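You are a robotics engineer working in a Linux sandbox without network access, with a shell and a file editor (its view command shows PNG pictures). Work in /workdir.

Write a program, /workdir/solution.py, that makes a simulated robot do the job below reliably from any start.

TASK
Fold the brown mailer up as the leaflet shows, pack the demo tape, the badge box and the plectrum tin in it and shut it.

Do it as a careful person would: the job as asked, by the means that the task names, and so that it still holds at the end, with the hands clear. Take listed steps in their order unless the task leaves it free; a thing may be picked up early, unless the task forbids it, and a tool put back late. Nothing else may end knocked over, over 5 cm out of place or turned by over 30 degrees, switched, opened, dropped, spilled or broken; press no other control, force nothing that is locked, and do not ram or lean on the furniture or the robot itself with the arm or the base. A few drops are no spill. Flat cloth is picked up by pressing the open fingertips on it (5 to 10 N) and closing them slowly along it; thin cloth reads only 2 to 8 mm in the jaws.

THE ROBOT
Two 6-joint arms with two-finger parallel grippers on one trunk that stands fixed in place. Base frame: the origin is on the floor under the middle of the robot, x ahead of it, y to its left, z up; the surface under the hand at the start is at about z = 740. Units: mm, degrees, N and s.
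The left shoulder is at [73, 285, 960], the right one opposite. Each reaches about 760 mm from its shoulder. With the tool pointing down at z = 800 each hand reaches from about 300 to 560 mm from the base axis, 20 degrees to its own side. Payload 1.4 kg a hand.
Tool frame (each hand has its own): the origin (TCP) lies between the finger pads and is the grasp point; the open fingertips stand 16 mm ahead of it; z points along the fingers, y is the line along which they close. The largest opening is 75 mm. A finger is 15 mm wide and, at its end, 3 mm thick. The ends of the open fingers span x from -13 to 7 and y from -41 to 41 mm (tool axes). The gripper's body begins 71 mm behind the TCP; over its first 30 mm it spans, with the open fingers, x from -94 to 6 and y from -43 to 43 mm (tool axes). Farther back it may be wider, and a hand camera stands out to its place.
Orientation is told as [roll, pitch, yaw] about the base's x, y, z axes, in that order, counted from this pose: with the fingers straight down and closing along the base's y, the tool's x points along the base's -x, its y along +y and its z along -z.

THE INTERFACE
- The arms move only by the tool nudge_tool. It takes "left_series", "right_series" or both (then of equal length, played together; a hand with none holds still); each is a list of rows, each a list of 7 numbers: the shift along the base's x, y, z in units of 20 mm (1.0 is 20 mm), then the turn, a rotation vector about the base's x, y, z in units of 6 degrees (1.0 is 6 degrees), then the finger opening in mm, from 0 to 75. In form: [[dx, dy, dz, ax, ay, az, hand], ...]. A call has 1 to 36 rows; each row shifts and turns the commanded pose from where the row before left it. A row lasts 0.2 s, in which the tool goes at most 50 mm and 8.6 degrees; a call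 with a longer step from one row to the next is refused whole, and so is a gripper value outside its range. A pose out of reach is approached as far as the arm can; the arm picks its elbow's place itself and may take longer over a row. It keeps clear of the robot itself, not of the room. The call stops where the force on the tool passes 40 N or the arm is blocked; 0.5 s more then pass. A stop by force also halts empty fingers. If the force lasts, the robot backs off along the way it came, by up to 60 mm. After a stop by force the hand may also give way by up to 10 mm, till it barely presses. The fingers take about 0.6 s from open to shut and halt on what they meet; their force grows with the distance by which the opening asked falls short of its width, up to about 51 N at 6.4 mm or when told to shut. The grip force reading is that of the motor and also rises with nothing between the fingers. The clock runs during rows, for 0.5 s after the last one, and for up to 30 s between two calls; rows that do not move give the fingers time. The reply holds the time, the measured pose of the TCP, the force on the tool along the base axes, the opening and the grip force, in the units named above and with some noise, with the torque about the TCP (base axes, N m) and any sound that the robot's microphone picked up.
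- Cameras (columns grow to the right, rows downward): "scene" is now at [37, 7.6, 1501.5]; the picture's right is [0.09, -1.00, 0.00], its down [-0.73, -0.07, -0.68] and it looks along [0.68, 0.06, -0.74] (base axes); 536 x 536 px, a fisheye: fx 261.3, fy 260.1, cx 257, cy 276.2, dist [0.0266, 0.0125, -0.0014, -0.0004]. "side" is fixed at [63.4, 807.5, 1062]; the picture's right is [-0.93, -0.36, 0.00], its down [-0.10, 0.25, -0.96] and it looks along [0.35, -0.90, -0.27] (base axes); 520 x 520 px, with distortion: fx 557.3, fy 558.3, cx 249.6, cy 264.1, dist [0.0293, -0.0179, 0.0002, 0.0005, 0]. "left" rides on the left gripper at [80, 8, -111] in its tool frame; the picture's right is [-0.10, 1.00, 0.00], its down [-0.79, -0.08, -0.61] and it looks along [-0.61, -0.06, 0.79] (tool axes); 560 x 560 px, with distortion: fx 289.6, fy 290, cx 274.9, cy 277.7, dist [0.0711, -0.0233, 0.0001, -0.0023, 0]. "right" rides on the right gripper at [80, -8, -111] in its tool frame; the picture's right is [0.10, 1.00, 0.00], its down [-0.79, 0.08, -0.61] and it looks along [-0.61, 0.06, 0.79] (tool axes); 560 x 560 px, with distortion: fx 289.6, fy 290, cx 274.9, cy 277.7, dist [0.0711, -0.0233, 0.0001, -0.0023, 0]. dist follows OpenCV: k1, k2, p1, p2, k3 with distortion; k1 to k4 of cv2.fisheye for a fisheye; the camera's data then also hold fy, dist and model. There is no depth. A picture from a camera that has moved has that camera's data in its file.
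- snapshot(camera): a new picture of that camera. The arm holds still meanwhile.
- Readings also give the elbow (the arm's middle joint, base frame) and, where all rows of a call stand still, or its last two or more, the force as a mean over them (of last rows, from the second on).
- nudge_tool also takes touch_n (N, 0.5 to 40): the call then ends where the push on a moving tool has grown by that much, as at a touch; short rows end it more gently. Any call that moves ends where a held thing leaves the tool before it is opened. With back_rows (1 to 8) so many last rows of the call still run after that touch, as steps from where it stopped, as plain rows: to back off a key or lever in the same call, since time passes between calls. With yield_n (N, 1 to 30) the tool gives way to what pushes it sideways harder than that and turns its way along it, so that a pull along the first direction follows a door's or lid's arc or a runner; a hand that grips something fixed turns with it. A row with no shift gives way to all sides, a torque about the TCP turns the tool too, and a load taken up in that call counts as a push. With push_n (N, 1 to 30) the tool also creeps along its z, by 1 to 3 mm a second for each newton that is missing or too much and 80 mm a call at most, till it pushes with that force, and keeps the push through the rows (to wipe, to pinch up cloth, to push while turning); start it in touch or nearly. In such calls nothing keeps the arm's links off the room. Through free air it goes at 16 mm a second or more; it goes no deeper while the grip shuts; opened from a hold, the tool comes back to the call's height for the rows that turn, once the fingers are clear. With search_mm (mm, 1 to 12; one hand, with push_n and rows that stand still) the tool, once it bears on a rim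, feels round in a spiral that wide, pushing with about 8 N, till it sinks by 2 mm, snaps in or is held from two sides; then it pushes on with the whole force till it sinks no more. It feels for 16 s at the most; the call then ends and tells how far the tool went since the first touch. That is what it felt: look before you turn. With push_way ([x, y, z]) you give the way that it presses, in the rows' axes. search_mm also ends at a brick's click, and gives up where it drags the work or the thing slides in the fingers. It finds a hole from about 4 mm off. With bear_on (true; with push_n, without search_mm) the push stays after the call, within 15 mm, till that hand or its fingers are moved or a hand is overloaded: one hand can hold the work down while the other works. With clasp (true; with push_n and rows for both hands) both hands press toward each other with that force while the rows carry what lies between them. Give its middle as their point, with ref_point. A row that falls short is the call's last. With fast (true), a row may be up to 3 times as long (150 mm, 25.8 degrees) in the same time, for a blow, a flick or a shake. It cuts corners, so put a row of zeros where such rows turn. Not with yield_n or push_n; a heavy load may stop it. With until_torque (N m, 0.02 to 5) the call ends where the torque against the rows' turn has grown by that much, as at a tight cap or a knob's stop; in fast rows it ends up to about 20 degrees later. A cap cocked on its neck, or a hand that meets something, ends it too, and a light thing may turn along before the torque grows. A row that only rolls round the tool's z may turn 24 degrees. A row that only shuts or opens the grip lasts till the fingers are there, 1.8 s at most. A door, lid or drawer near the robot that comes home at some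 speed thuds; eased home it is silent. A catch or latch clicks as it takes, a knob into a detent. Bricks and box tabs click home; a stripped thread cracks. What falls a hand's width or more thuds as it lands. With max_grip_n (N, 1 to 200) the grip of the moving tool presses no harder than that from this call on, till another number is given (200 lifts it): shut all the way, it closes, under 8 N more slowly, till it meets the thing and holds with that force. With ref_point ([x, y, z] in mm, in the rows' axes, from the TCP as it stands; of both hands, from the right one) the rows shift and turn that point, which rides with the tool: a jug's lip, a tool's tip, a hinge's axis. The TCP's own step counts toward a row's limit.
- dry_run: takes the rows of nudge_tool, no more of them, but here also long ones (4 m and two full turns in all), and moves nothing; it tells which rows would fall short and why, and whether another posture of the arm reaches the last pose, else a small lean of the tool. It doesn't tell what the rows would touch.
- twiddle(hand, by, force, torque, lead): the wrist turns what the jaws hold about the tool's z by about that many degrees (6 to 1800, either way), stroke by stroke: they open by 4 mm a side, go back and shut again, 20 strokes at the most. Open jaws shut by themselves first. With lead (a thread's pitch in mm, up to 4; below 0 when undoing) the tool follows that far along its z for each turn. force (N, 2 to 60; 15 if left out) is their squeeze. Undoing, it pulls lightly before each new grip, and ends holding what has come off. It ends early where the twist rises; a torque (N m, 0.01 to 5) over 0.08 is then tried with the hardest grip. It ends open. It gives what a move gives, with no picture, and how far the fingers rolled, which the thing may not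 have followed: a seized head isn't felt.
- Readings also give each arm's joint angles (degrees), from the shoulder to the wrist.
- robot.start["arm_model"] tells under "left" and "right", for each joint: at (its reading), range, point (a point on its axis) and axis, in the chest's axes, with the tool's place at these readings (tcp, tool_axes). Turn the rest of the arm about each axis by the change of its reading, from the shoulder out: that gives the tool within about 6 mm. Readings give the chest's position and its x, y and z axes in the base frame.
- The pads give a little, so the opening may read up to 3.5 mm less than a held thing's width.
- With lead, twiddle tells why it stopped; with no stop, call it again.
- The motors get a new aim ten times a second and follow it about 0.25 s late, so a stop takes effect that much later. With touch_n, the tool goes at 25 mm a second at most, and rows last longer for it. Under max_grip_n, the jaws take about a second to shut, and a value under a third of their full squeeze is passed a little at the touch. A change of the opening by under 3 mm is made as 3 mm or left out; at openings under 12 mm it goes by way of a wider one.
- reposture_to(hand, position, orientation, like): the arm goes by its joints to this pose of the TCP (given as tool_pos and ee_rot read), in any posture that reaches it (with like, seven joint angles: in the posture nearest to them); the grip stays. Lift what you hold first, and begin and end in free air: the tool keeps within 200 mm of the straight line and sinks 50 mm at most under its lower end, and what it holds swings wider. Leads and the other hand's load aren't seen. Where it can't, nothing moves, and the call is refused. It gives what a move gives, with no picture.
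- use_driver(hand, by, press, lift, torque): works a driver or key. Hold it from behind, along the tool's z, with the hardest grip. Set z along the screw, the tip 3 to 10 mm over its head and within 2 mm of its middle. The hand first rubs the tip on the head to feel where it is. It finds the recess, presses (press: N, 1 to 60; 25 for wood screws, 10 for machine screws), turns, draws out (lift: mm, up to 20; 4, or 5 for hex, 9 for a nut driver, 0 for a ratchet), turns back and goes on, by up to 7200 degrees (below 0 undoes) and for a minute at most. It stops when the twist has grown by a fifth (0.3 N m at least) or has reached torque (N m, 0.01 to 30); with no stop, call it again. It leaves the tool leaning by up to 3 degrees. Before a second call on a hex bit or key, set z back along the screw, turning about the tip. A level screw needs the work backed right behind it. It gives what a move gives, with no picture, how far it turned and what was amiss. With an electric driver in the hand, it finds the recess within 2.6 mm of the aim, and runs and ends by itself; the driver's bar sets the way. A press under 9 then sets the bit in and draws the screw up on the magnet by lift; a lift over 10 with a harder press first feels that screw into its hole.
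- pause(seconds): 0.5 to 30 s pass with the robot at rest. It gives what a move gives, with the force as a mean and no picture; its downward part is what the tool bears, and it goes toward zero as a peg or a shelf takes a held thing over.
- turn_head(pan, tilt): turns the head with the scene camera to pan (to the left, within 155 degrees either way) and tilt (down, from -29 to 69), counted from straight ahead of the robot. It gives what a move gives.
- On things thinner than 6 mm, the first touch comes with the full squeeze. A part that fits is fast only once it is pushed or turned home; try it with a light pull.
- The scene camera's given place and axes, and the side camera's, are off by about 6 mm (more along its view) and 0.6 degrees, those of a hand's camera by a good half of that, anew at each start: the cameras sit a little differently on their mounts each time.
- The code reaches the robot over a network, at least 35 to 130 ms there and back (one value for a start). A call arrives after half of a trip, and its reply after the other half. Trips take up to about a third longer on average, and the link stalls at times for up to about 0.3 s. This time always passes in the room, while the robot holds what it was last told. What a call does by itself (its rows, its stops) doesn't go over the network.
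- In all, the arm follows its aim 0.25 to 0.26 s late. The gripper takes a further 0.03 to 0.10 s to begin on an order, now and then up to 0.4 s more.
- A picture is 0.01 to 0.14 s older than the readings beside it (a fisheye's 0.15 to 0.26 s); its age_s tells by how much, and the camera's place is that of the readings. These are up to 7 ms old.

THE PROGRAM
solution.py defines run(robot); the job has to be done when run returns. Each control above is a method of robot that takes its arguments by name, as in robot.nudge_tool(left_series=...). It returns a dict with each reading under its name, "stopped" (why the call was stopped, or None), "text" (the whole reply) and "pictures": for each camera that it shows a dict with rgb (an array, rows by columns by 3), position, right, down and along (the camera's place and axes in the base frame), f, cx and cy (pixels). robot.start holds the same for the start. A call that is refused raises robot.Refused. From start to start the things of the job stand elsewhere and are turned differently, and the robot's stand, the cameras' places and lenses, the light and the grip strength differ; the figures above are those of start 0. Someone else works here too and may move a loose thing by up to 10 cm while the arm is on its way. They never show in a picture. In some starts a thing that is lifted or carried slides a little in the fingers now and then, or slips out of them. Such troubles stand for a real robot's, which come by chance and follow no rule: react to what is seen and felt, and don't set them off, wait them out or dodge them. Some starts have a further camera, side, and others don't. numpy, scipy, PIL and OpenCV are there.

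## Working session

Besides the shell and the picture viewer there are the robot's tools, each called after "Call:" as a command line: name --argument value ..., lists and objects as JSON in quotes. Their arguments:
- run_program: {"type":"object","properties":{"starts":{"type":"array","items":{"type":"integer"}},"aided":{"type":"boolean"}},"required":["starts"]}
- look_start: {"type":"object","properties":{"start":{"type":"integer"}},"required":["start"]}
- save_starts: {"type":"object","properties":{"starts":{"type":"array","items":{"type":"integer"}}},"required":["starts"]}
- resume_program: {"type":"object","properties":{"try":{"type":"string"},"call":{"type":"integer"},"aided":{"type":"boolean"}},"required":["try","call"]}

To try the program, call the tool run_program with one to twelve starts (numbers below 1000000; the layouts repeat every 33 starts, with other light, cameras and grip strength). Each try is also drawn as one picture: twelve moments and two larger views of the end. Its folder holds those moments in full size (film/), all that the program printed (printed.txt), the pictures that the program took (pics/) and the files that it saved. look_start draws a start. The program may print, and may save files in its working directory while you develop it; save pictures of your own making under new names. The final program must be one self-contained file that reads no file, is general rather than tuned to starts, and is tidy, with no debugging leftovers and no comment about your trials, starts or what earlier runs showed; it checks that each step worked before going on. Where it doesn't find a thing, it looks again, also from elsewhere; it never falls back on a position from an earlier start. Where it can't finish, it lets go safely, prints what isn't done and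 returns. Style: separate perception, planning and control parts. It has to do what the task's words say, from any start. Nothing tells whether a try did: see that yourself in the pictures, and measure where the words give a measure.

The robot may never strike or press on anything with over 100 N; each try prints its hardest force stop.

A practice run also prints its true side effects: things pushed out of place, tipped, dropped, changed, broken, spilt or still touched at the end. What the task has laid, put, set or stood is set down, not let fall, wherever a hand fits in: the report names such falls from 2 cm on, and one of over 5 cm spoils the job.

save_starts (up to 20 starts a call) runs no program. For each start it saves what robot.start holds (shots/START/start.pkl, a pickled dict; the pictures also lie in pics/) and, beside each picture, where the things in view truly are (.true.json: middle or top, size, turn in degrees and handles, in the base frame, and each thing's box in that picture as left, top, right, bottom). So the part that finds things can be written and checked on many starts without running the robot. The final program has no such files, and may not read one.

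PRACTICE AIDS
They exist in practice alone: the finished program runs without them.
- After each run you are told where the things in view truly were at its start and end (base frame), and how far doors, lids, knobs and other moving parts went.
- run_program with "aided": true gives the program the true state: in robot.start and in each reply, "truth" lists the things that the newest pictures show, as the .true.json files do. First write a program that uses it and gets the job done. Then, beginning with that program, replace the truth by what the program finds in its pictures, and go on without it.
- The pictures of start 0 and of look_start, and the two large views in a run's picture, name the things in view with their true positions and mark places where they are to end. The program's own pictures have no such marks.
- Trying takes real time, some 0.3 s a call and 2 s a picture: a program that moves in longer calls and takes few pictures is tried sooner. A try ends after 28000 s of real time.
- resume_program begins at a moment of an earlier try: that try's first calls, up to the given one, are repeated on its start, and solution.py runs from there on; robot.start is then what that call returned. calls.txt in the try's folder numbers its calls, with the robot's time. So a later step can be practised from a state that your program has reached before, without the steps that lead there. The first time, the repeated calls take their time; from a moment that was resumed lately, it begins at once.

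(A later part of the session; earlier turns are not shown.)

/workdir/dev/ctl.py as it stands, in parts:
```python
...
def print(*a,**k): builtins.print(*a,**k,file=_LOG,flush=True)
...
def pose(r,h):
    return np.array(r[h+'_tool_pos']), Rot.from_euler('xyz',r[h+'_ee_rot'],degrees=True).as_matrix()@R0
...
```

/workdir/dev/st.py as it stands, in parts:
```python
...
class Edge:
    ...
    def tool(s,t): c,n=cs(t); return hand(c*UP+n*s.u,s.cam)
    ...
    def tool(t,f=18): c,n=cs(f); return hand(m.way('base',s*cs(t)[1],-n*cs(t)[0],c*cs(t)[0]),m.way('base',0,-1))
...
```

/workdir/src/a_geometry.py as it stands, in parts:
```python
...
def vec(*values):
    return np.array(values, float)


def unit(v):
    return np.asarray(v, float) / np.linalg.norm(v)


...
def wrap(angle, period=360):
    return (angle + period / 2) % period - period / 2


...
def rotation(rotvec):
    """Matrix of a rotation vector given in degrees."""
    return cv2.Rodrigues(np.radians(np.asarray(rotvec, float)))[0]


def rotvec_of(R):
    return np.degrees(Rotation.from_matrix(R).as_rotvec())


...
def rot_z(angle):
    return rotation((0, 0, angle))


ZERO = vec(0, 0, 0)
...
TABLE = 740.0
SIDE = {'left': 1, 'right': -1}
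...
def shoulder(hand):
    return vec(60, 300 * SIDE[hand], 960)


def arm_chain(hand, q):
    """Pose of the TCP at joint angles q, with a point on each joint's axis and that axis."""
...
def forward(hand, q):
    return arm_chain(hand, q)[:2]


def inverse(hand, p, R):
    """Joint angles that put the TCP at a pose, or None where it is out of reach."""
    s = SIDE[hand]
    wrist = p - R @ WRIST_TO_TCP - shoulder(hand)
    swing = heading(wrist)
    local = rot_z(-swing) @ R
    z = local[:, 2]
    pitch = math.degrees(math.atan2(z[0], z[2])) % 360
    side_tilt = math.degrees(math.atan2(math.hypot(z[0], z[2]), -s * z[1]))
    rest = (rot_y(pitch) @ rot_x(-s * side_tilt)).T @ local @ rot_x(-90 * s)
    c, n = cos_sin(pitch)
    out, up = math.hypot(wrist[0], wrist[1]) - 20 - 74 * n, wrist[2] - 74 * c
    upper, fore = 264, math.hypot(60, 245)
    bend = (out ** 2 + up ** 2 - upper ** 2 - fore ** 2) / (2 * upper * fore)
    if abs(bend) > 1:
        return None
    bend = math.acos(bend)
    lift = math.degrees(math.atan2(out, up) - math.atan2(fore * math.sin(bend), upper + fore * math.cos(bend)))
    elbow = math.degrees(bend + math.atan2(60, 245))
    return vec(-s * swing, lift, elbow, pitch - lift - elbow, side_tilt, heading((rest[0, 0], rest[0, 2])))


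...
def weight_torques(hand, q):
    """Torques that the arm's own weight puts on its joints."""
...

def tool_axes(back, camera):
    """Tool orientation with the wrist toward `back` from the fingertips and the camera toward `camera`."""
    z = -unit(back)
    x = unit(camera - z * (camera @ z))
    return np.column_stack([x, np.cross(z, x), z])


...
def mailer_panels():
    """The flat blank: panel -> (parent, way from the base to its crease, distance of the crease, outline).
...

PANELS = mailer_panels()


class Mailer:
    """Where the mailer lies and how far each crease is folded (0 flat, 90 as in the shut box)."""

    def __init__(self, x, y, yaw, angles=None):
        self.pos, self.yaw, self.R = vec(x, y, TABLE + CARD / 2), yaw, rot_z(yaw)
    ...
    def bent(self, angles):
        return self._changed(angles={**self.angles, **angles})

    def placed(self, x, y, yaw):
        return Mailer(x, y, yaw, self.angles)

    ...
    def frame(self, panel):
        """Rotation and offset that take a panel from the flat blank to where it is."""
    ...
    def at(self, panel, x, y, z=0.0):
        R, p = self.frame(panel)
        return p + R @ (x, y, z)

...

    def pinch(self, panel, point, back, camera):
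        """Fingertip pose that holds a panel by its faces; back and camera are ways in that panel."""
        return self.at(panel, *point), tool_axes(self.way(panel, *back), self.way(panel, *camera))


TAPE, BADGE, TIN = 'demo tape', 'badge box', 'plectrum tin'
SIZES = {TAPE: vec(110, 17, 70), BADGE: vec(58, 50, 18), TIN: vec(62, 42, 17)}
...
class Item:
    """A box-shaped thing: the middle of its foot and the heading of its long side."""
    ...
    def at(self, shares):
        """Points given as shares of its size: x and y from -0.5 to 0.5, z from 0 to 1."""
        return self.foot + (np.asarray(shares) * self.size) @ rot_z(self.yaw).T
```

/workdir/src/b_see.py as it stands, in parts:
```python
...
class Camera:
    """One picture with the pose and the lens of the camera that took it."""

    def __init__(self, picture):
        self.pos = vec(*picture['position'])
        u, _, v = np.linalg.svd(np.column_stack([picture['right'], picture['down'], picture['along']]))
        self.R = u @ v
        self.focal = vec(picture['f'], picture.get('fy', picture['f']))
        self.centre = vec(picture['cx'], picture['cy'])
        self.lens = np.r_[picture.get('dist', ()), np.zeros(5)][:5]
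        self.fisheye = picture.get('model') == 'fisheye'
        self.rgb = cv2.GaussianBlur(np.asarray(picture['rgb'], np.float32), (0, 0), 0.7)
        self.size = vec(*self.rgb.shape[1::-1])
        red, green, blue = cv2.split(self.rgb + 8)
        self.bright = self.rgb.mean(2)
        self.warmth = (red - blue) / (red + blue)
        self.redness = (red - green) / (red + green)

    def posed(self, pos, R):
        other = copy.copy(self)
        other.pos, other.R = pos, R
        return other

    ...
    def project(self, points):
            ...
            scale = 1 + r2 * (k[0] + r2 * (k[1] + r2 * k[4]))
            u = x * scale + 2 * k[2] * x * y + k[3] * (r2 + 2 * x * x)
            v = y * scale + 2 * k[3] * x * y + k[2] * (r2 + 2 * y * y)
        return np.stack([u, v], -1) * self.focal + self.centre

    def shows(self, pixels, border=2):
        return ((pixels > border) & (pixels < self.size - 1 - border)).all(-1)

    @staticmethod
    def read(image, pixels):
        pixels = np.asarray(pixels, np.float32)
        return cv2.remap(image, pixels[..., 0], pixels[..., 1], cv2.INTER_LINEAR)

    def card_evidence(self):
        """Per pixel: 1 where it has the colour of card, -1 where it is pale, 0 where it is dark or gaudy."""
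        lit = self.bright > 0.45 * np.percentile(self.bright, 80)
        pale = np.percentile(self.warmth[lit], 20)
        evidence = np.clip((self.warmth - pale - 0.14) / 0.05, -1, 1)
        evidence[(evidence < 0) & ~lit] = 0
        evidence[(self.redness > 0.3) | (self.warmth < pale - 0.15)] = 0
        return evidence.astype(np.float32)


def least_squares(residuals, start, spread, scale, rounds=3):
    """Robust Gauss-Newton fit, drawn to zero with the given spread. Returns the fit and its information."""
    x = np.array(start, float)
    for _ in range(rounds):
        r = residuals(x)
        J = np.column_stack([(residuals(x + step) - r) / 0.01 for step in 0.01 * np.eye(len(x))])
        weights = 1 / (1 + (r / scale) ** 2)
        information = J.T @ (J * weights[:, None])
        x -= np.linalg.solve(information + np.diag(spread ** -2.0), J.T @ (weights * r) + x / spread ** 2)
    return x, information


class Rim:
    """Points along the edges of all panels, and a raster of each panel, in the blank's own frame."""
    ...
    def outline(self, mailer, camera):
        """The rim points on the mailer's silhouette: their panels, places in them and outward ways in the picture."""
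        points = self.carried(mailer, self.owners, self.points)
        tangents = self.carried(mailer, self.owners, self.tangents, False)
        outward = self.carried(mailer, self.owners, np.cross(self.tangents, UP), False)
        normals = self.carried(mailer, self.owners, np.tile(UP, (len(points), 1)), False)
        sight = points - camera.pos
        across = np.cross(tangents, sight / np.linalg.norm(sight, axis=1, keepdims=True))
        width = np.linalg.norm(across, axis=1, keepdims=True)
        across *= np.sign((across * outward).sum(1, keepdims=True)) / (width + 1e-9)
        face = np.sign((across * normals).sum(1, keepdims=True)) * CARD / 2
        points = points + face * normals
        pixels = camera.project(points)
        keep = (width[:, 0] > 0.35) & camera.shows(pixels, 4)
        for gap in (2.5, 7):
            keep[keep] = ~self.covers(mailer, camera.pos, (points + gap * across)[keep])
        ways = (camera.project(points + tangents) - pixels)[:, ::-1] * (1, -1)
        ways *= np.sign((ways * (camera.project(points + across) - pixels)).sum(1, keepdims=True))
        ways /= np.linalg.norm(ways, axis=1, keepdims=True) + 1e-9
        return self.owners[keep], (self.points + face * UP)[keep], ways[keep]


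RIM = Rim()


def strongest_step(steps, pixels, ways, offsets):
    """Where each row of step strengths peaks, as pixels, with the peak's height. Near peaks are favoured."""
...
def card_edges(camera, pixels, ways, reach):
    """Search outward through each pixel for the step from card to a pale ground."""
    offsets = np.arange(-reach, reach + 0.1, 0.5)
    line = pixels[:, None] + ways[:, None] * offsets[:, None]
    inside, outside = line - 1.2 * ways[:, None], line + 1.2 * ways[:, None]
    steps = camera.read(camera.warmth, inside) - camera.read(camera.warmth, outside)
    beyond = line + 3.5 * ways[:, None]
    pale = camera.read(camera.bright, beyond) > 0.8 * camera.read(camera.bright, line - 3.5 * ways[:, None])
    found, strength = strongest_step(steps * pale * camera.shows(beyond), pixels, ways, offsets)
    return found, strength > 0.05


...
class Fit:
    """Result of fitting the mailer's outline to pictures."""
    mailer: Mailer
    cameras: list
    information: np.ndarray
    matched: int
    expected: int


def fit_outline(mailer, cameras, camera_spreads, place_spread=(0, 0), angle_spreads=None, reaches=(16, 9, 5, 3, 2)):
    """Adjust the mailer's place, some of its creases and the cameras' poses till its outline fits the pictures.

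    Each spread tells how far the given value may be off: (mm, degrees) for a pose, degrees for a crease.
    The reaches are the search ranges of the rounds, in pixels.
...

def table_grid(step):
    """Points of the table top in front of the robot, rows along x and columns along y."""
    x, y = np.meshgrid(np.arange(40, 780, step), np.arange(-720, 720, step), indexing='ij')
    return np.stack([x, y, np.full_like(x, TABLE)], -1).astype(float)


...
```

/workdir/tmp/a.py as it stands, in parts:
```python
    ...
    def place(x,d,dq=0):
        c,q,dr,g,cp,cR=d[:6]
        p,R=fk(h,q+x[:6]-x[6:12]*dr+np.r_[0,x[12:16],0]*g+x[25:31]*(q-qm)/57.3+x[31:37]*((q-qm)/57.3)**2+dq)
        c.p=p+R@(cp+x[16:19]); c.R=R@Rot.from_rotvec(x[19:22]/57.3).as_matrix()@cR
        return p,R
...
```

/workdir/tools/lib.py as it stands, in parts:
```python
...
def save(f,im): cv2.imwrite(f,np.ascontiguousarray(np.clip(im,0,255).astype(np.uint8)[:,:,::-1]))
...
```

```bash
cd /workdir; python3 - <<'E'
s=open('src/a_geometry.py').read()
s=s.replace('''def inverse(hand, p, R):
    """Joint angles that put the TCP at a pose, or None where it is out of reach."""''','''def inverse(hand, p, R, stretch=False):
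    """Joint angles that put the TCP at a pose. Out of reach: None, or with stretch the straight arm's."""''')
s=s.replace('''    if abs(bend) > 1:
        return None
    bend = math.acos(bend)''','''    if abs(bend) > 1 and not stretch:
        return None
    bend = math.acos(max(-1, min(bend, 1)))''')
s=s.replace('''def tool_axes(back, camera):''','''FINGER_BALLS = np.array([[0, 2, 10, 7], [-8, 4, -6, 13], [-18, 7, -26, 21], [-12, 10, -48, 20], [-50, 7, -48, 20],
                         [-80, 5, -56, 14]], float)
HAND_BALLS = np.array([[-15, 25, -72, 24], [-15, -25, -72, 24], [-72, 25, -72, 24], [-72, -25, -72, 24],
                       [-44, 0, -110, 36], [-44, 0, -150, 36], [-44, 0, -180, 38], [20, 0, -124, 10],
                       [50, 0, -124, 10], [88, 0, -122, 24]], float)


def arm_balls(hand, q, opening):
    """Balls (x, y, z, radius) that fill an arm, from the fingertips to the shoulder."""
    p, R, points, axes = arm_chain(hand, q)
    finger = FINGER_BALLS + (0, opening / 2, 0, 0)
    balls = np.vstack([finger, finger * (1, -1, 1, 1), HAND_BALLS])
    balls[:, :3] = p + balls[:, :3] @ R.T
    motor = points[4] + np.outer((45, 85), SIDE[hand] * axes[4])
    links = np.vstack([np.linspace(points[3], points[2], 6), np.linspace(points[2], points[1], 6)])
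    return np.vstack([balls, np.c_[motor, np.full(2, 38)], np.c_[links, np.full(12, 48)]])


def tool_axes(back, camera):''')
s=s.replace('''    def pinch(self, panel''','''    def corners(self, panel):
        R, p = self.frame(panel)
        return p + np.array(PANELS[panel][3]) @ R[:, :2].T

    def local(self, point):
        return (point - self.pos) @ self.R

    def pinch(self, panel''')
s=s.replace('''PANELS = mailer_panels()
''','''PANELS = mailer_panels()


def hangs_on(panel, crease):
    """Whether a panel moves when that crease is folded."""
    return panel is not None and (panel == crease or hangs_on(PANELS[panel][0], crease))
''')
open('src/a_geometry.py','w').write(s)
s=open('src/b_see.py').read()
s=s.replace('''    """One picture with the pose and the lens of the camera that took it."""

    def __init__(self, picture):''','''    """One picture with the pose and the lens of the camera that took it.

    Colours are told as warmth (blue to brown) and greenness (red to green), both counted from the tint of the
    pale table. Where the tint isn't given, the picture's own pale parts tell it.
    """

    def __init__(self, picture, tint=None):''')
s=s.replace('''        self.warmth = (red - blue) / (red + blue)
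        self.redness = (red - green) / (red + green)
''','''        self.lit = self.bright > 0.45 * np.percentile(self.bright, 80)
        warmth = (red - blue) / (red + blue)
        greenness = 0.42 * warmth + (green - red) / (green + red)
        if tint is None:
            tint = np.percentile(warmth[self.lit], 20), np.median(greenness[self.lit])
        self.tint, self.warmth, self.greenness = tint, warmth - float(tint[0]), greenness - float(tint[1])
        self.clear = np.ones_like(self.bright)
''')
s=s.replace('''    @staticmethod
    def read(image''','''    def ray(self, pixel):
        """Line of sight through a pixel, found by refining the lens-free guess."""
        slope = (pixel - self.centre) / self.focal
        for _ in range(12):
            slope = slope + (pixel - self.project(self.pos + self.R @ (*slope, 1))) / self.focal
        return self.R @ (*slope, 1)

    def on_level(self, pixel, height):
        ray = self.ray(pixel)
        return self.pos + ray * (height - self.pos[2]) / ray[2]

    def hide(self, balls):
        """Mark the parts of the picture that these balls cover."""
        for *centre, radius in balls:
            sight = centre - self.pos
            distance = np.linalg.norm(sight)
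            if distance > radius + 25 and sight @ self.R[:, 2] > 0.55 * distance:
                side = unit(np.cross(sight, (0.3, 0.5, 0.8)))
                angles = np.linspace(0, 2 * np.pi, 12)
                ring = np.outer(np.cos(angles), side) + np.outer(np.sin(angles), np.cross(side, sight / distance))
                cv2.fillConvexPoly(self.clear, self.project(centre + 1.15 * radius * ring).astype(np.int32), 0)

    @staticmethod
    def read(image''')
a=s.index('        lit = self.bright > 0.45',s.index('def card_evidence')); b=s.index('def least_squares')
s=s[:a]+'''        evidence = np.clip((self.warmth - 0.1) / 0.04, -1, 1)
        evidence[(evidence < 0) & ~self.lit] = 0
        evidence[(abs(self.greenness) > 0.06) | (self.warmth < -0.15)] = 0
        return evidence * self.clear


'''+s[b:]
s=s.replace("keep = (width[:, 0] > 0.35) & camera.shows(pixels, 4)","keep = (width[:, 0] > 0.35) & camera.shows(pixels, 4) & (camera.read(camera.clear, pixels[None])[0] > 0.5)")
s=s.replace("    return found, strength > 0.05","    return found, strength > 0.06")
a=s.index('def table_grid')
s=s[:a]+'''def find_mailer(camera, mailer, turns, within):
    """Search the table for the mailer as it is folded: turned by one of the turns and within so many mm.

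    Returns it with the share of it that was seen as card.
    """
    step, half = 5, 90
    x, y = np.meshgrid(np.arange(40, 860, step), np.arange(-720, 720, step), indexing='ij')
    grid = np.stack([x, y, np.full(x.shape, TABLE)], -1)
    pixels = camera.project(grid)
    evidence = np.pad(camera.read(camera.card_evidence(), pixels) * camera.shows(pixels), half)
    allowed = (np.linalg.norm(grid - mailer.pos, axis=-1) < within) & (x > 160) & (x < 660)
    best = (-np.inf,)
    for turn in turns:
        turned = mailer.placed(*mailer.pos[:2], mailer.yaw + turn)
        shape = np.zeros((2 * half + 1, 2 * half + 1), np.float32)
        for name in PANELS:
            sight = turned.corners(name) - camera.pos
            shadow = camera.pos + sight * (TABLE - camera.pos[2]) / sight[:, 2:] - mailer.pos
            cv2.fillPoly(shape, [np.round((shadow[:, 1::-1] / step + half) * 16).astype(np.int32)], 1, shift=4)
        scores = np.where(allowed, cv2.matchTemplate(evidence, shape, cv2.TM_CCORR) / shape.sum(), -1)
        cell = np.unravel_index(scores.argmax(), scores.shape)
        best = max(best, (scores[cell], *grid[cell][:2], wrap(turned.yaw)))
    return mailer.placed(*best[1:]), best[0]


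def locate_camera(camera, blank):
    """Fit of a camera's true pose to the flat blank, whose place is known."""
    seen, _ = find_mailer(camera, blank, range(-12, 13, 3), 130)
    T = rot_z(blank.yaw - seen.yaw)
    start = camera.posed(blank.pos + T @ (camera.pos - seen.pos), T @ camera.R)
    return fit_outline(blank, [start], [(15, 3)], reaches=(24, 16, 9, 5, 3, 2))


class Silhouettes:
    """Rates guesses of the mailer by how much card, and how little else, they cover in some pictures."""

    def __init__(self, cameras, centre):
        self.cameras = cameras
        self.evidence = []
        for camera in cameras:
            evidence = camera.card_evidence()[::2, ::2]
            pixel_area = (2 * np.linalg.norm(camera.pos - centre) / camera.focal[0]) ** 2
            self.evidence.append(np.where(evidence > 0, evidence, 2 * evidence) * pixel_area)

    def score(self, mailer):
        """The area in square mm."""
        corners = [mailer.corners(name) for name in PANELS]
        cuts = np.cumsum([len(c) for c in corners])[:-1]
        total = 0.0
        for camera, evidence in zip(self.cameras, self.evidence):
            mask = np.zeros(evidence.shape, np.uint8)
            for outline in np.split(np.round(camera.project(np.vstack(corners)) * 8).astype(np.int32), cuts):
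                cv2.fillPoly(mask, [outline], 1, shift=4)
            total += evidence[mask > 0].sum()
        return total

    def best_angles(self, mailer, ranges):
        """Search each crease through its range. Where the pictures can't tell, the angle stays."""
        for crease, (low, high) in [*ranges.items()] * min(len(ranges), 2):
            now = mailer.angles[crease]
            best = max([now, *np.arange(low, high + 1, 6)],
                       key=lambda angle: self.score(mailer.bent({crease: angle})) - 6 * abs(angle - now))
            mailer = mailer.bent({crease: best})
        return mailer


def read_mailer(guesses, cameras, ranges, slack=(12, 4)):
    """The mailer as the pictures show it. The first camera is the head's.

    The creases named in ranges are searched; where no guess fits, the table around it is searched too.
    """
    silhouettes = Silhouettes(cameras, guesses[0].pos)
    spreads = [(1.0, 0.12)] * len(cameras)

    def refined(guess):
        loose = {**{crease: 2 for crease in ('front', 'back', 'lid')}, **dict.fromkeys(ranges, 8)}
        loose = {crease: spread for crease, spread in loose.items() if crease in ranges or guess.angles[crease]}
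        fit = fit_outline(guess, cameras, spreads, slack, loose)
        searched = silhouettes.best_angles(fit.mailer, ranges)
        if any(abs(searched.angles[crease] - fit.mailer.angles[crease]) > 5 for crease in ranges):
            fit = fit_outline(searched, cameras, spreads, slack, loose)
        return fit

    fits = []
    for guess in guesses:
        fits.append(refined(guess))
        if fits[-1].share < GOOD_FIT:
            fits.append(refined(find_mailer(cameras[0], guess, range(-28, 29, 4), 140)[0]))
        if fits[-1].share >= GOOD_FIT:
            break
    return max(fits, key=lambda fit: silhouettes.score(fit.mailer))


def coloured_part(name):
    """Corners, as shares of a thing's size, of the part of it that its colour gives away."""
    if name == TAPE:
        return np.array([(x, -0.5, z) for x in LABEL[0] for z in LABEL[1]])
    blunt = 0.5 - (4.0 if name == TIN else 1.0) / SIZES[name]
    quarter = [(0.5, blunt[1]), (blunt[0], 0.5)]
    return np.array([(a * x, b * y, z) for x, y in quarter for a in (1, -1) for b in (1, -1) for z in (0.1, 0.95)])


def colour_blobs(camera, name):
    """Convex outlines of the patches that have a thing's colour."""
    smooth = 1.2 if name == TAPE else 0.4
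    warmth, greenness = (cv2.GaussianBlur(image, (0, 0), smooth) for image in (camera.warmth, camera.greenness))
    mask = {BADGE: warmth < -0.2, TIN: greenness < -0.085, TAPE: greenness > 0.035}[name] & (camera.bright > 14)
    mask = cv2.morphologyEx(mask.astype(np.uint8), cv2.MORPH_CLOSE, np.ones((3, 3), np.uint8))
    mask = cv2.morphologyEx(mask, cv2.MORPH_OPEN, np.ones((2 if camera.fisheye else 3,) * 2, np.uint8))
    contours = cv2.findContours(mask, cv2.RETR_EXTERNAL, cv2.CHAIN_APPROX_SIMPLE)[0]
    return [cv2.convexHull(contour)[:, 0].astype(float) for contour in contours if cv2.contourArea(contour) > 25]


def find_item(camera, name, near=None, floor=TABLE):
    """A thing as it stands in a picture, or None. With near, only within 150 mm of that place."""
    part = coloured_part(name)
    angles = np.linspace(0, 2 * np.pi, 24, endpoint=False)
    ways = np.array([np.cos(angles), np.sin(angles)])
    best, least = None, 2.5
    for blob in colour_blobs(camera, name):
        middle = camera.on_level(blob.mean(0), floor + part[:, 2].mean() * SIZES[name][2])
        ahead = (middle - camera.pos) @ camera.R[:, 2] > 0
        if not (ahead and 100 < middle[0] < 760 and abs(middle[1]) < 680):
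            continue
        if near is not None and np.linalg.norm((middle - near)[:2]) > 150:
            continue
        extent = (blob @ ways).max(0) + 0.4
        scale = np.linalg.norm(middle - camera.pos) / camera.focal[0]
        for yaw in range(0, 360 if name == TAPE else 180, 30):
            def guess(x):
                return Item(name, vec(middle[0] + x[0], middle[1] + x[1], floor), yaw + x[2])

            def misfit(x):
                return ((camera.project(guess(x).at(part)) @ ways).max(0) - extent) * scale

            x, _ = least_squares(misfit, ZERO, vec(60, 60, 40), 8, 3)
            x, _ = least_squares(misfit, x, vec(60, 60, 40), 1.5, 3)
            item, error = guess(x), abs(misfit(x)).mean()
            if error < least and (name != TAPE or (camera.pos - item.foot) @ rot_z(item.yaw)[:, 1] < 0):
                best, least = item, error
    return best


def bare_table(camera, place, radius):
    """Whether the table is there, and pale all over, around a place."""
    angles = np.linspace(0, 2 * np.pi, 16, endpoint=False)
    ring = np.c_[np.cos(angles), np.sin(angles), 0 * angles]
    pixels = camera.project(place + radius * np.array([ring, ring / 2]))
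    return bool((camera.read(camera.warmth, pixels) < 0.08).all() and
                (camera.read(camera.bright, pixels) > 0.33 * np.percentile(camera.bright, 80)).all())


class ArmErrors:
    """How an arm and its camera truly stand, given its readings.

    Each term has a typical value and a spread: the joints' zeros, their sag per N m, the play of their gears,
    the shift and the tilt of the arm's foot, and the shift and the turn of the camera on its mount.
    """
    TERMS = {'zero': (np.zeros(6), vec(0.4, 0.6, 0.5, 2.0, 1.5, 2.2)),
             'sag': (vec(0, 0.05, 0.07, 0.47, 0.42, 0), vec(0.001, 0.02, 0.04, 0.15, 0.17, 0.001)),
             'play': (vec(0.15, 0.05, 0.02, 0.04, 0.05, 0.04), np.full(6, 0.015)),
             'shift': (vec(6, -1, -3), vec(7, 3, 3.5)),
             'tilt': (vec(0, -0.95, 0), vec(0.25, 0.3, 0.001)),
             'camera shift': (ZERO, np.full(3, 2.7)),
             'camera turn': (ZERO, np.full(3, 0.2))}
    TYPICAL, SPREAD = (np.concatenate(column) for column in zip(*TERMS.values()))

    def __init__(self, hand, change=0.0):
        self.hand = hand
        cuts = np.cumsum([len(typical) for typical, _ in self.TERMS.values()])[:-1]
        self.terms = dict(zip(self.TERMS, np.split(self.TYPICAL + change, cuts)))
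        self.tilt = rotation(self.terms['tilt'])

    def _offsets(self, q, flanks):
        return self.terms['zero'] + self.terms['sag'] * weight_torques(self.hand, q) - self.terms['play'] * flanks

    def true_pose(self, q, flanks):
        """Pose of the TCP at these readings; flanks tells which way each joint last moved."""
        p, R = forward(self.hand, q + self._offsets(q, flanks))
        foot = shoulder(self.hand)
        return foot + self.terms['shift'] + self.tilt @ (p - foot), self.tilt @ R

    def readings_for(self, p, R, flanks):
        """Joint readings at which the TCP truly has this pose, or None."""
        foot = shoulder(self.hand)
        q = inverse(self.hand, foot + (p - foot - self.terms['shift']) @ self.tilt, self.tilt.T @ R)
        return None if q is None else q - self._offsets(q - self.terms['zero'], flanks)

    def camera_pose(self, shot):
        p, R = self.true_pose(shot.q, shot.flanks)
        return p + R @ (shot.mount + self.terms['camera shift']), R @ rotation(self.terms['camera turn']) @ shot.axes


@dataclass
class Shot:
    """A hand camera's picture with the arm's readings and the camera's given place on the tool."""
    hand: str
    camera: Camera
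    q: np.ndarray
    flanks: np.ndarray
    mount: np.ndarray
    axes: np.ndarray


def calibrate(blank, shots):
    """Both arms' errors and the blank's exact place, from pictures of the flat blank.

    Also returns how many pictures of the poorer hand agree with the result.
    """
    sightings = []
    for shot in shots:
        fit = locate_camera(shot.camera, blank)
        if fit.matched > 50 and fit.share > 0.6:
            doubt = 9 * np.linalg.inv(fit.information[:6, :6] + 1e-6 * np.eye(6)) + np.diag([0.09] * 3 + [0.0025] * 3)
            sightings.append((shot, fit.cameras[0], np.linalg.cholesky(np.linalg.inv(doubt)).T))

    def unpack(x):
        return {hand: ArmErrors(hand, change) for hand, change in zip(SIDE, np.split(x[3:], 2))}

    def residuals(x):
        errors, T, rows = unpack(x), rot_z(x[2]), [np.zeros(0)]
        for shot, seen, weight in sightings:
            p, R = errors[shot.hand].camera_pose(shot)
            seen_at = blank.pos + (*x[:2], 0) + T @ (seen.pos - blank.pos)
            rows.append(weight @ np.r_[p - seen_at, rotvec_of(R @ (T @ seen.R).T)])
        return np.concatenate(rows)

    spread = np.r_[12, 12, 1.5, ArmErrors.SPREAD, ArmErrors.SPREAD]
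    x, _ = least_squares(residuals, np.zeros(len(spread)), spread, 60, 2)
    x, _ = least_squares(residuals, x, spread, 2, 3)
    agree = abs(residuals(x)).reshape(-1, 6).max(1) < 3.5
    count = min(sum(good and shot.hand == hand for good, (shot, _, _) in zip(agree, sightings)) for hand in SIDE)
    return unpack(x), blank.placed(*(blank.pos[:2] + x[:2]), blank.yaw + x[2]), count
'''
s=s.replace('''    expected: int

''','''    expected: int

    @property
    def share(self):
        return self.matched / max(self.expected, 1)

''')
s=s.replace('''RIM = Rim()
''','''RIM = Rim()
GOOD_FIT = 0.62
LABEL = ((-0.47, 0.1), (0.05, 0.95))
''')
open('src/b_see.py','w').write(s)
E
cat > tmp/i3.py <<'E'
exec(open('/workdir/tools/lib.py').read())
C=pickle.load(open('tmp/cal.pkl','rb')); ims=[]
for f,(pl,L) in C.items():
    D=pickle.load(open(f,'rb')); t=D['T'][TAPE]; it=Item(TAPE,vec(*t['centre'][:2],740),t['yaw']); best=[]
    for l,e in zip(L,D['rec']):
        c=Camera(e['pic']).posed(*l['seen']); p=c.project(it.at([(-.5,-.5,0),(.5,-.5,1),(-.5,-.5,1),(.5,-.5,0)])); d=unit(c.pos-it.foot)@rot_z(it.yaw)[:,1]
        if c.shows(p).all() and p[:,1].max()<330 and d<-.3: best.append((d,c))
    for _,c in sorted(best,key=lambda b:b[0])[:2]:
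        X,Z=np.meshgrid(np.arange(-65,65,.4),np.arange(80,-10,-.4)); P=it.at(np.stack([X/110,0*X-.5,Z/70],-1)); im=c.read(c.rgb,c.project(P))*1.3; g=c.read(c.greenness,c.project(P))>.035
        cols=np.where(g[60:170].mean(0)>.5)[0]; rows=np.where(g[:,60:150].mean(1)>.5)[0]
        if len(cols): print(f[9:16],X[0,cols[[0,-1]]],Z[rows[[0,-1]],0],c.read(c.greenness,c.project(P))[60:170,60:150].mean())
        ims.append(im)
save('tmp/m.png',np.hstack(ims[:4]))
E
python3 tmp/i3.py
```

```text
start21 [-45.4  15.4] [70.   8.8] 0.051191747
start21 [-44.2  15.8] [70.8 10.4] 0.048825018
start31 [-48.6  14.6] [68.8  6. ] 0.08529528
```

View /workdir/tmp/m.png

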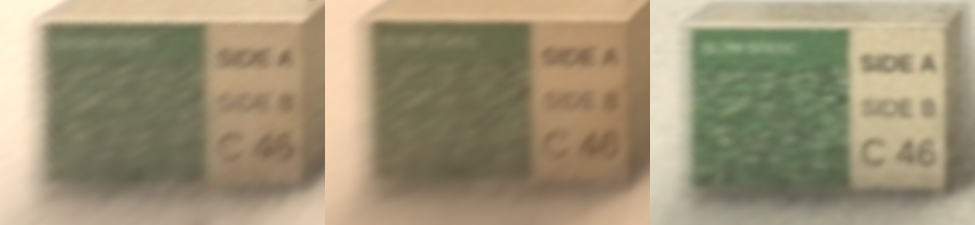

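```bash
cd /workdir; ls; ls src dev tools; wc -l src/* dev/*.py; cat src/a_geometry.py
```

```text
__pycache__
dev
last.sh
log.txt
mk.sh
pics
runs
shots
show.sh
solution.py
src
start0
tmp
tools
dev:
base.py
cam.py
ctl.py
e1.py
e2.py
e3.py
e4.py
e5.py
e6.py
e7.py
e8.py
e9.py
flat.py
g1.py
geo.py
kin.py
kin_.py
st.py

src:
a_geometry.py
b_see.py

tools:
chk.py
common.py
kin0.py
lib.py
mont.py
ortho.py
summ.py
  293 src/a_geometry.py
  479 src/b_see.py
   52 dev/base.py
   32 dev/cam.py
  137 dev/ctl.py
   35 dev/e1.py
   21 dev/e2.py
   32 dev/e3.py
   27 dev/e4.py
   40 dev/e5.py
   25 dev/e6.py
   30 dev/e7.py
   20 dev/e8.py
   13 dev/e9.py
   45 dev/flat.py
   37 dev/g1.py
   41 dev/geo.py
   50 dev/kin.py
   37 dev/kin_.py
  275 dev/st.py
 1721 total
"""Fold the brown mailer, pack the demo tape, the badge box and the plectrum tin in it, and shut it.

The file has five parts: geometry, perception, planning, control and the job itself.
Lengths are in mm, angles in degrees, forces in N and torques in N m, all in the base frame
unless a name says otherwise.
"""
import copy
import math
import re
from dataclasses import dataclass, field

import cv2
import numpy as np
from scipy.spatial.transform import Rotation

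# ======================================================================================
# Geometry: rotations, the arms, the mailer and the things to pack
# ======================================================================================


def vec(*values):
    return np.array(values, float)


def unit(v):
    return np.asarray(v, float) / np.linalg.norm(v)


def cos_sin(angle):
    return math.cos(math.radians(angle)), math.sin(math.radians(angle))


def wrap(angle, period=360):
    return (angle + period / 2) % period - period / 2


def heading(v):
    return math.degrees(math.atan2(v[1], v[0]))


def rotation(rotvec):
    """Matrix of a rotation vector given in degrees."""
    return cv2.Rodrigues(np.radians(np.asarray(rotvec, float)))[0]


def rotvec_of(R):
    return np.degrees(Rotation.from_matrix(R).as_rotvec())


def rot_x(angle):
    return rotation((angle, 0, 0))


def rot_y(angle):
    return rotation((0, angle, 0))


def rot_z(angle):
    return rotation((0, 0, angle))


ZERO = vec(0, 0, 0)
UP = vec(0, 0, 1)
TABLE = 740.0

SIDE = {'left': 1, 'right': -1}
OTHER = {'left': 'right', 'right': 'left'}
TOOL_DOWN = np.diag([-1.0, 1.0, -1.0])
TIP = vec(0, 0, 16)
WRIST_TO_TCP = vec(44, 0, 166.3)
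JOINT_RANGE = np.array([[-148, 173], [-88, 118], [14, 175], [-88, 88], [2, 178], [-118, 118]], float)


def shoulder(hand):
    return vec(60, 300 * SIDE[hand], 960)


def arm_chain(hand, q):
    """Pose of the TCP at joint angles q, with a point on each joint's axis and that axis."""
    s = SIDE[hand]
    R = rot_z(-s * q[0])
    points, axes = [shoulder(hand)], [-s * UP]
    for link, angle in zip(((20, 0, 0), (0, 0, 264), (-60, 0, 245)), q[1:4]):
        points.append(points[-1] + R @ link)
        axes.append(R[:, 1])
        R = R @ rot_y(angle)
    wrist = points[-1] + 74 * R[:, 2]
    axes.append(-s * R[:, 0])
    R = R @ rot_x(-s * q[4])
    axes.append(R[:, 1])
    R = R @ rot_y(q[5]) @ rot_x(90 * s)
    return wrist + R @ WRIST_TO_TCP, R, np.array(points + [wrist, wrist]), np.array(axes)


def forward(hand, q):
    return arm_chain(hand, q)[:2]


def inverse(hand, p, R, stretch=False):
    """Joint angles that put the TCP at a pose. Out of reach: None, or with stretch the straight arm's."""
    s = SIDE[hand]
    wrist = p - R @ WRIST_TO_TCP - shoulder(hand)
    swing = heading(wrist)
    local = rot_z(-swing) @ R
    z = local[:, 2]
    pitch = math.degrees(math.atan2(z[0], z[2])) % 360
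    side_tilt = math.degrees(math.atan2(math.hypot(z[0], z[2]), -s * z[1]))
    rest = (rot_y(pitch) @ rot_x(-s * side_tilt)).T @ local @ rot_x(-90 * s)
    c, n = cos_sin(pitch)
    out, up = math.hypot(wrist[0], wrist[1]) - 20 - 74 * n, wrist[2] - 74 * c
    upper, fore = 264, math.hypot(60, 245)
    bend = (out ** 2 + up ** 2 - upper ** 2 - fore ** 2) / (2 * upper * fore)
    if abs(bend) > 1 and not stretch:
        return None
    bend = math.acos(max(-1, min(bend, 1)))
    lift = math.degrees(math.atan2(out, up) - math.atan2(fore * math.sin(bend), upper + fore * math.cos(bend)))
    elbow = math.degrees(bend + math.atan2(60, 245))
    return vec(-s * swing, lift, elbow, pitch - lift - elbow, side_tilt, heading((rest[0, 0], rest[0, 2])))


def reach_margin(hand, tip, R):
    """Degrees left to the nearest joint limit with the fingertips at a pose; negative out of reach."""
    q = inverse(hand, tip - R @ TIP, R)
    return -99 if q is None else min((q - JOINT_RANGE[:, 0]).min(), (JOINT_RANGE[:, 1] - q).min())


def joint_torques(hand, q, force, torque=ZERO, point=ZERO):
    """Joint torques with which a point of the tool exerts a force and a torque."""
    p, R, points, axes = arm_chain(hand, q)
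    return np.cross(axes, p + R @ point - points) @ force / 1000 + axes @ torque


def weight_torques(hand, q):
    """Torques that the arm's own weight puts on its joints."""
    _, R, points, axes = arm_chain(hand, q)
    centres = np.vstack([(points[1:4] + points[2:5]) / 2, points[4] + 70 * R[:, 2]])
    carried = np.array([[1, 1, 1, 1], [1, 1, 1, 1], [0, 1, 1, 1], [0, 0, 1, 1], [0, 0, 0, 1], [0, 0, 0, 1]])
    weights = carried * vec(1.4, 1.0, 0.5, 1.0) * 9.81
    levers = np.cross(centres[None] - points[:, None], -UP) / 1000
    return np.einsum('jk,jkc,jc->j', weights, levers, axes)


FINGER_BALLS = np.array([[0, 2, 10, 7], [-8, 4, -6, 13], [-18, 7, -26, 21], [-12, 10, -48, 20], [-50, 7, -48, 20],
                         [-80, 5, -56, 14]], float)
HAND_BALLS = np.array([[-15, 25, -72, 24], [-15, -25, -72, 24], [-72, 25, -72, 24], [-72, -25, -72, 24],
                       [-44, 0, -110, 36], [-44, 0, -150, 36], [-44, 0, -180, 38], [20, 0, -124, 10],
                       [50, 0, -124, 10], [88, 0, -122, 24]], float)


def arm_balls(hand, q, opening):
    """Balls (x, y, z, radius) that fill an arm, from the fingertips to the shoulder."""
    p, R, points, axes = arm_chain(hand, q)
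    finger = FINGER_BALLS + (0, opening / 2, 0, 0)
    balls = np.vstack([finger, finger * (1, -1, 1, 1), HAND_BALLS])
    balls[:, :3] = p + balls[:, :3] @ R.T
    motor = points[4] + np.outer((45, 85), SIDE[hand] * axes[4])
    links = np.vstack([np.linspace(points[3], points[2], 6), np.linspace(points[2], points[1], 6)])
    return np.vstack([balls, np.c_[motor, np.full(2, 38)], np.c_[links, np.full(12, 48)]])


def tool_axes(back, camera):
    """Tool orientation with the wrist toward `back` from the fingertips and the camera toward `camera`."""
    z = -unit(back)
    x = unit(camera - z * (camera @ z))
    return np.column_stack([x, np.cross(z, x), z])


CARD = 2.7
BOX_SIDES = (1, -1)
HAND_AT = {1: 'right', -1: 'left'}


def mailer_panels():
    """The flat blank: panel -> (parent, way from the base to its crease, distance of the crease, outline).

    The origin is the middle of the base, y points from the front wall to the lid, and the panels that
    come in pairs are keyed (name, side) with the side the sign of their x.
    """
    def mirrored(half):
        return half + [(-x, y) for x, y in half[::-1]]

    panels = {
        'base': (None, None, 0, mirrored([(90.5, -56.5), (90.5, 56.5)])),
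        'front': ('base', (0, -1), 56.5,
                  mirrored([(3.6, -120.7), (6.7, -122.8), (9.5, -129.5), (86.3, -129.5), (86.3, -56.5)])),
        'back': ('base', (0, 1), 56.5, mirrored([(86.3, 56.5), (86.3, 129.5)])),
        'lid': ('back', (0, 1), 129.5, mirrored([(80, 129.5), (80, 239)])),
        'flap': ('lid', (0, 1), 239, mirrored([(75, 239), (75, 282.5), (70, 297), (60, 303), (52, 304.2)])),
    }
    ear = [(87.5, 128), (114.3, 125.8), (139.5, 112), (139.5, 64.3), (135.8, 60.3), (87.5, 60.3)]
    inner = [(170.5, 54), (242.5, 51), (242.5, 41), (244.5, 38.5), (244.5, 21), (242.5, 19)]
    wing = [(80, 133.8), (90, 135.5), (100, 139), (111, 146), (122.5, 155.8), (133.8, 168.8), (142.6, 180.5),
            (142.6, 212), (80, 232.5)]
    for s in BOX_SIDES:
        for name, parent, crease, outline in (
                ('front ear', 'front', 87.5, [(x, -y) for x, y in ear]),
                ('back ear', 'back', 87.5, ear),
                ('outer', 'base', 90.5, [(90.5, -58), (164, -58), (164, 58), (90.5, 58)]),
                ('top', ('outer', s), 164, [(164, -55), (170.5, -55), (170.5, 55), (164, 55)]),
                ('inner', ('top', s), 170.5, inner + [(x, -y) for x, y in inner[::-1]]),
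                ('wing', 'lid', 80, wing)):
            panels[name, s] = (parent, (s, 0), crease, [(s * x, y) for x, y in outline])
    return panels


PANELS = mailer_panels()


def hangs_on(panel, crease):
    """Whether a panel moves when that crease is folded."""
    return panel is not None and (panel == crease or hangs_on(PANELS[panel][0], crease))


class Mailer:
    """Where the mailer lies and how far each crease is folded (0 flat, 90 as in the shut box)."""

    def __init__(self, x, y, yaw, angles=None):
        self.pos, self.yaw, self.R = vec(x, y, TABLE + CARD / 2), yaw, rot_z(yaw)
        self.angles = {**dict.fromkeys(PANELS, 0.0), **(angles or {})}
        self._frames = {}

    def _changed(self, **fields):
        other = copy.copy(self)
        other.__dict__.update(fields, _frames={})
        return other

    def bent(self, angles):
        return self._changed(angles={**self.angles, **angles})

    def placed(self, x, y, yaw):
        return Mailer(x, y, yaw, self.angles)

    def toward(self, place, share):
        """The mailer a share of the way to the place (x, y, yaw)."""
        x, y = self.pos[:2] + share * (vec(*place[:2]) - self.pos[:2])
        return self.placed(x, y, self.yaw + share * wrap(place[2] - self.yaw))

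    def tipped(self, panel, angle):
        """The mailer tipped up about the crease of a panel of the base."""
        _, way, crease, _ = PANELS[panel]
        pivot = self.at('base', *(crease * vec(*way)))
        T = rotation(angle * np.cross(UP, self.way('base', *way)))
        return self._changed(R=T @ self.R, pos=pivot + T @ (self.pos - pivot))

    def frame(self, panel):
        """Rotation and offset that take a panel from the flat blank to where it is."""
        parent, way, crease, _ = PANELS[panel]
        if parent is None:
            return self.R, self.pos
        if panel not in self._frames:
            R, p = self.frame(parent)
            T = rotation(self.angles[panel] * vec(way[1], -way[0], 0))
            hinge = crease * vec(*way, 0)
            self._frames[panel] = R @ T, p + R @ (hinge - T @ hinge)
        return self._frames[panel]

    def at(self, panel, x, y, z=0.0):
        R, p = self.frame(panel)
        return p + R @ (x, y, z)

    def way(self, panel, x, y, z=0.0):
        return self.frame(panel)[0] @ (x, y, z)

    def corners(self, panel):
        R, p = self.frame(panel)
        return p + np.array(PANELS[panel][3]) @ R[:, :2].T

    def local(self, point):
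        return (point - self.pos) @ self.R

    def pinch(self, panel, point, back, camera):
        """Fingertip pose that holds a panel by its faces; back and camera are ways in that panel."""
        return self.at(panel, *point), tool_axes(self.way(panel, *back), self.way(panel, *camera))


TAPE, BADGE, TIN = 'demo tape', 'badge box', 'plectrum tin'
SIZES = {TAPE: vec(110, 17, 70), BADGE: vec(58, 50, 18), TIN: vec(62, 42, 17)}


@dataclass
class Item:
    """A box-shaped thing: the middle of its foot and the heading of its long side."""
    name: str
    foot: np.ndarray
    yaw: float

    @property
    def size(self):
        return SIZES[self.name]

    def at(self, shares):
        """Points given as shares of its size: x and y from -0.5 to 0.5, z from 0 to 1."""
        return self.foot + (np.asarray(shares) * self.size) @ rot_z(self.yaw).T
```

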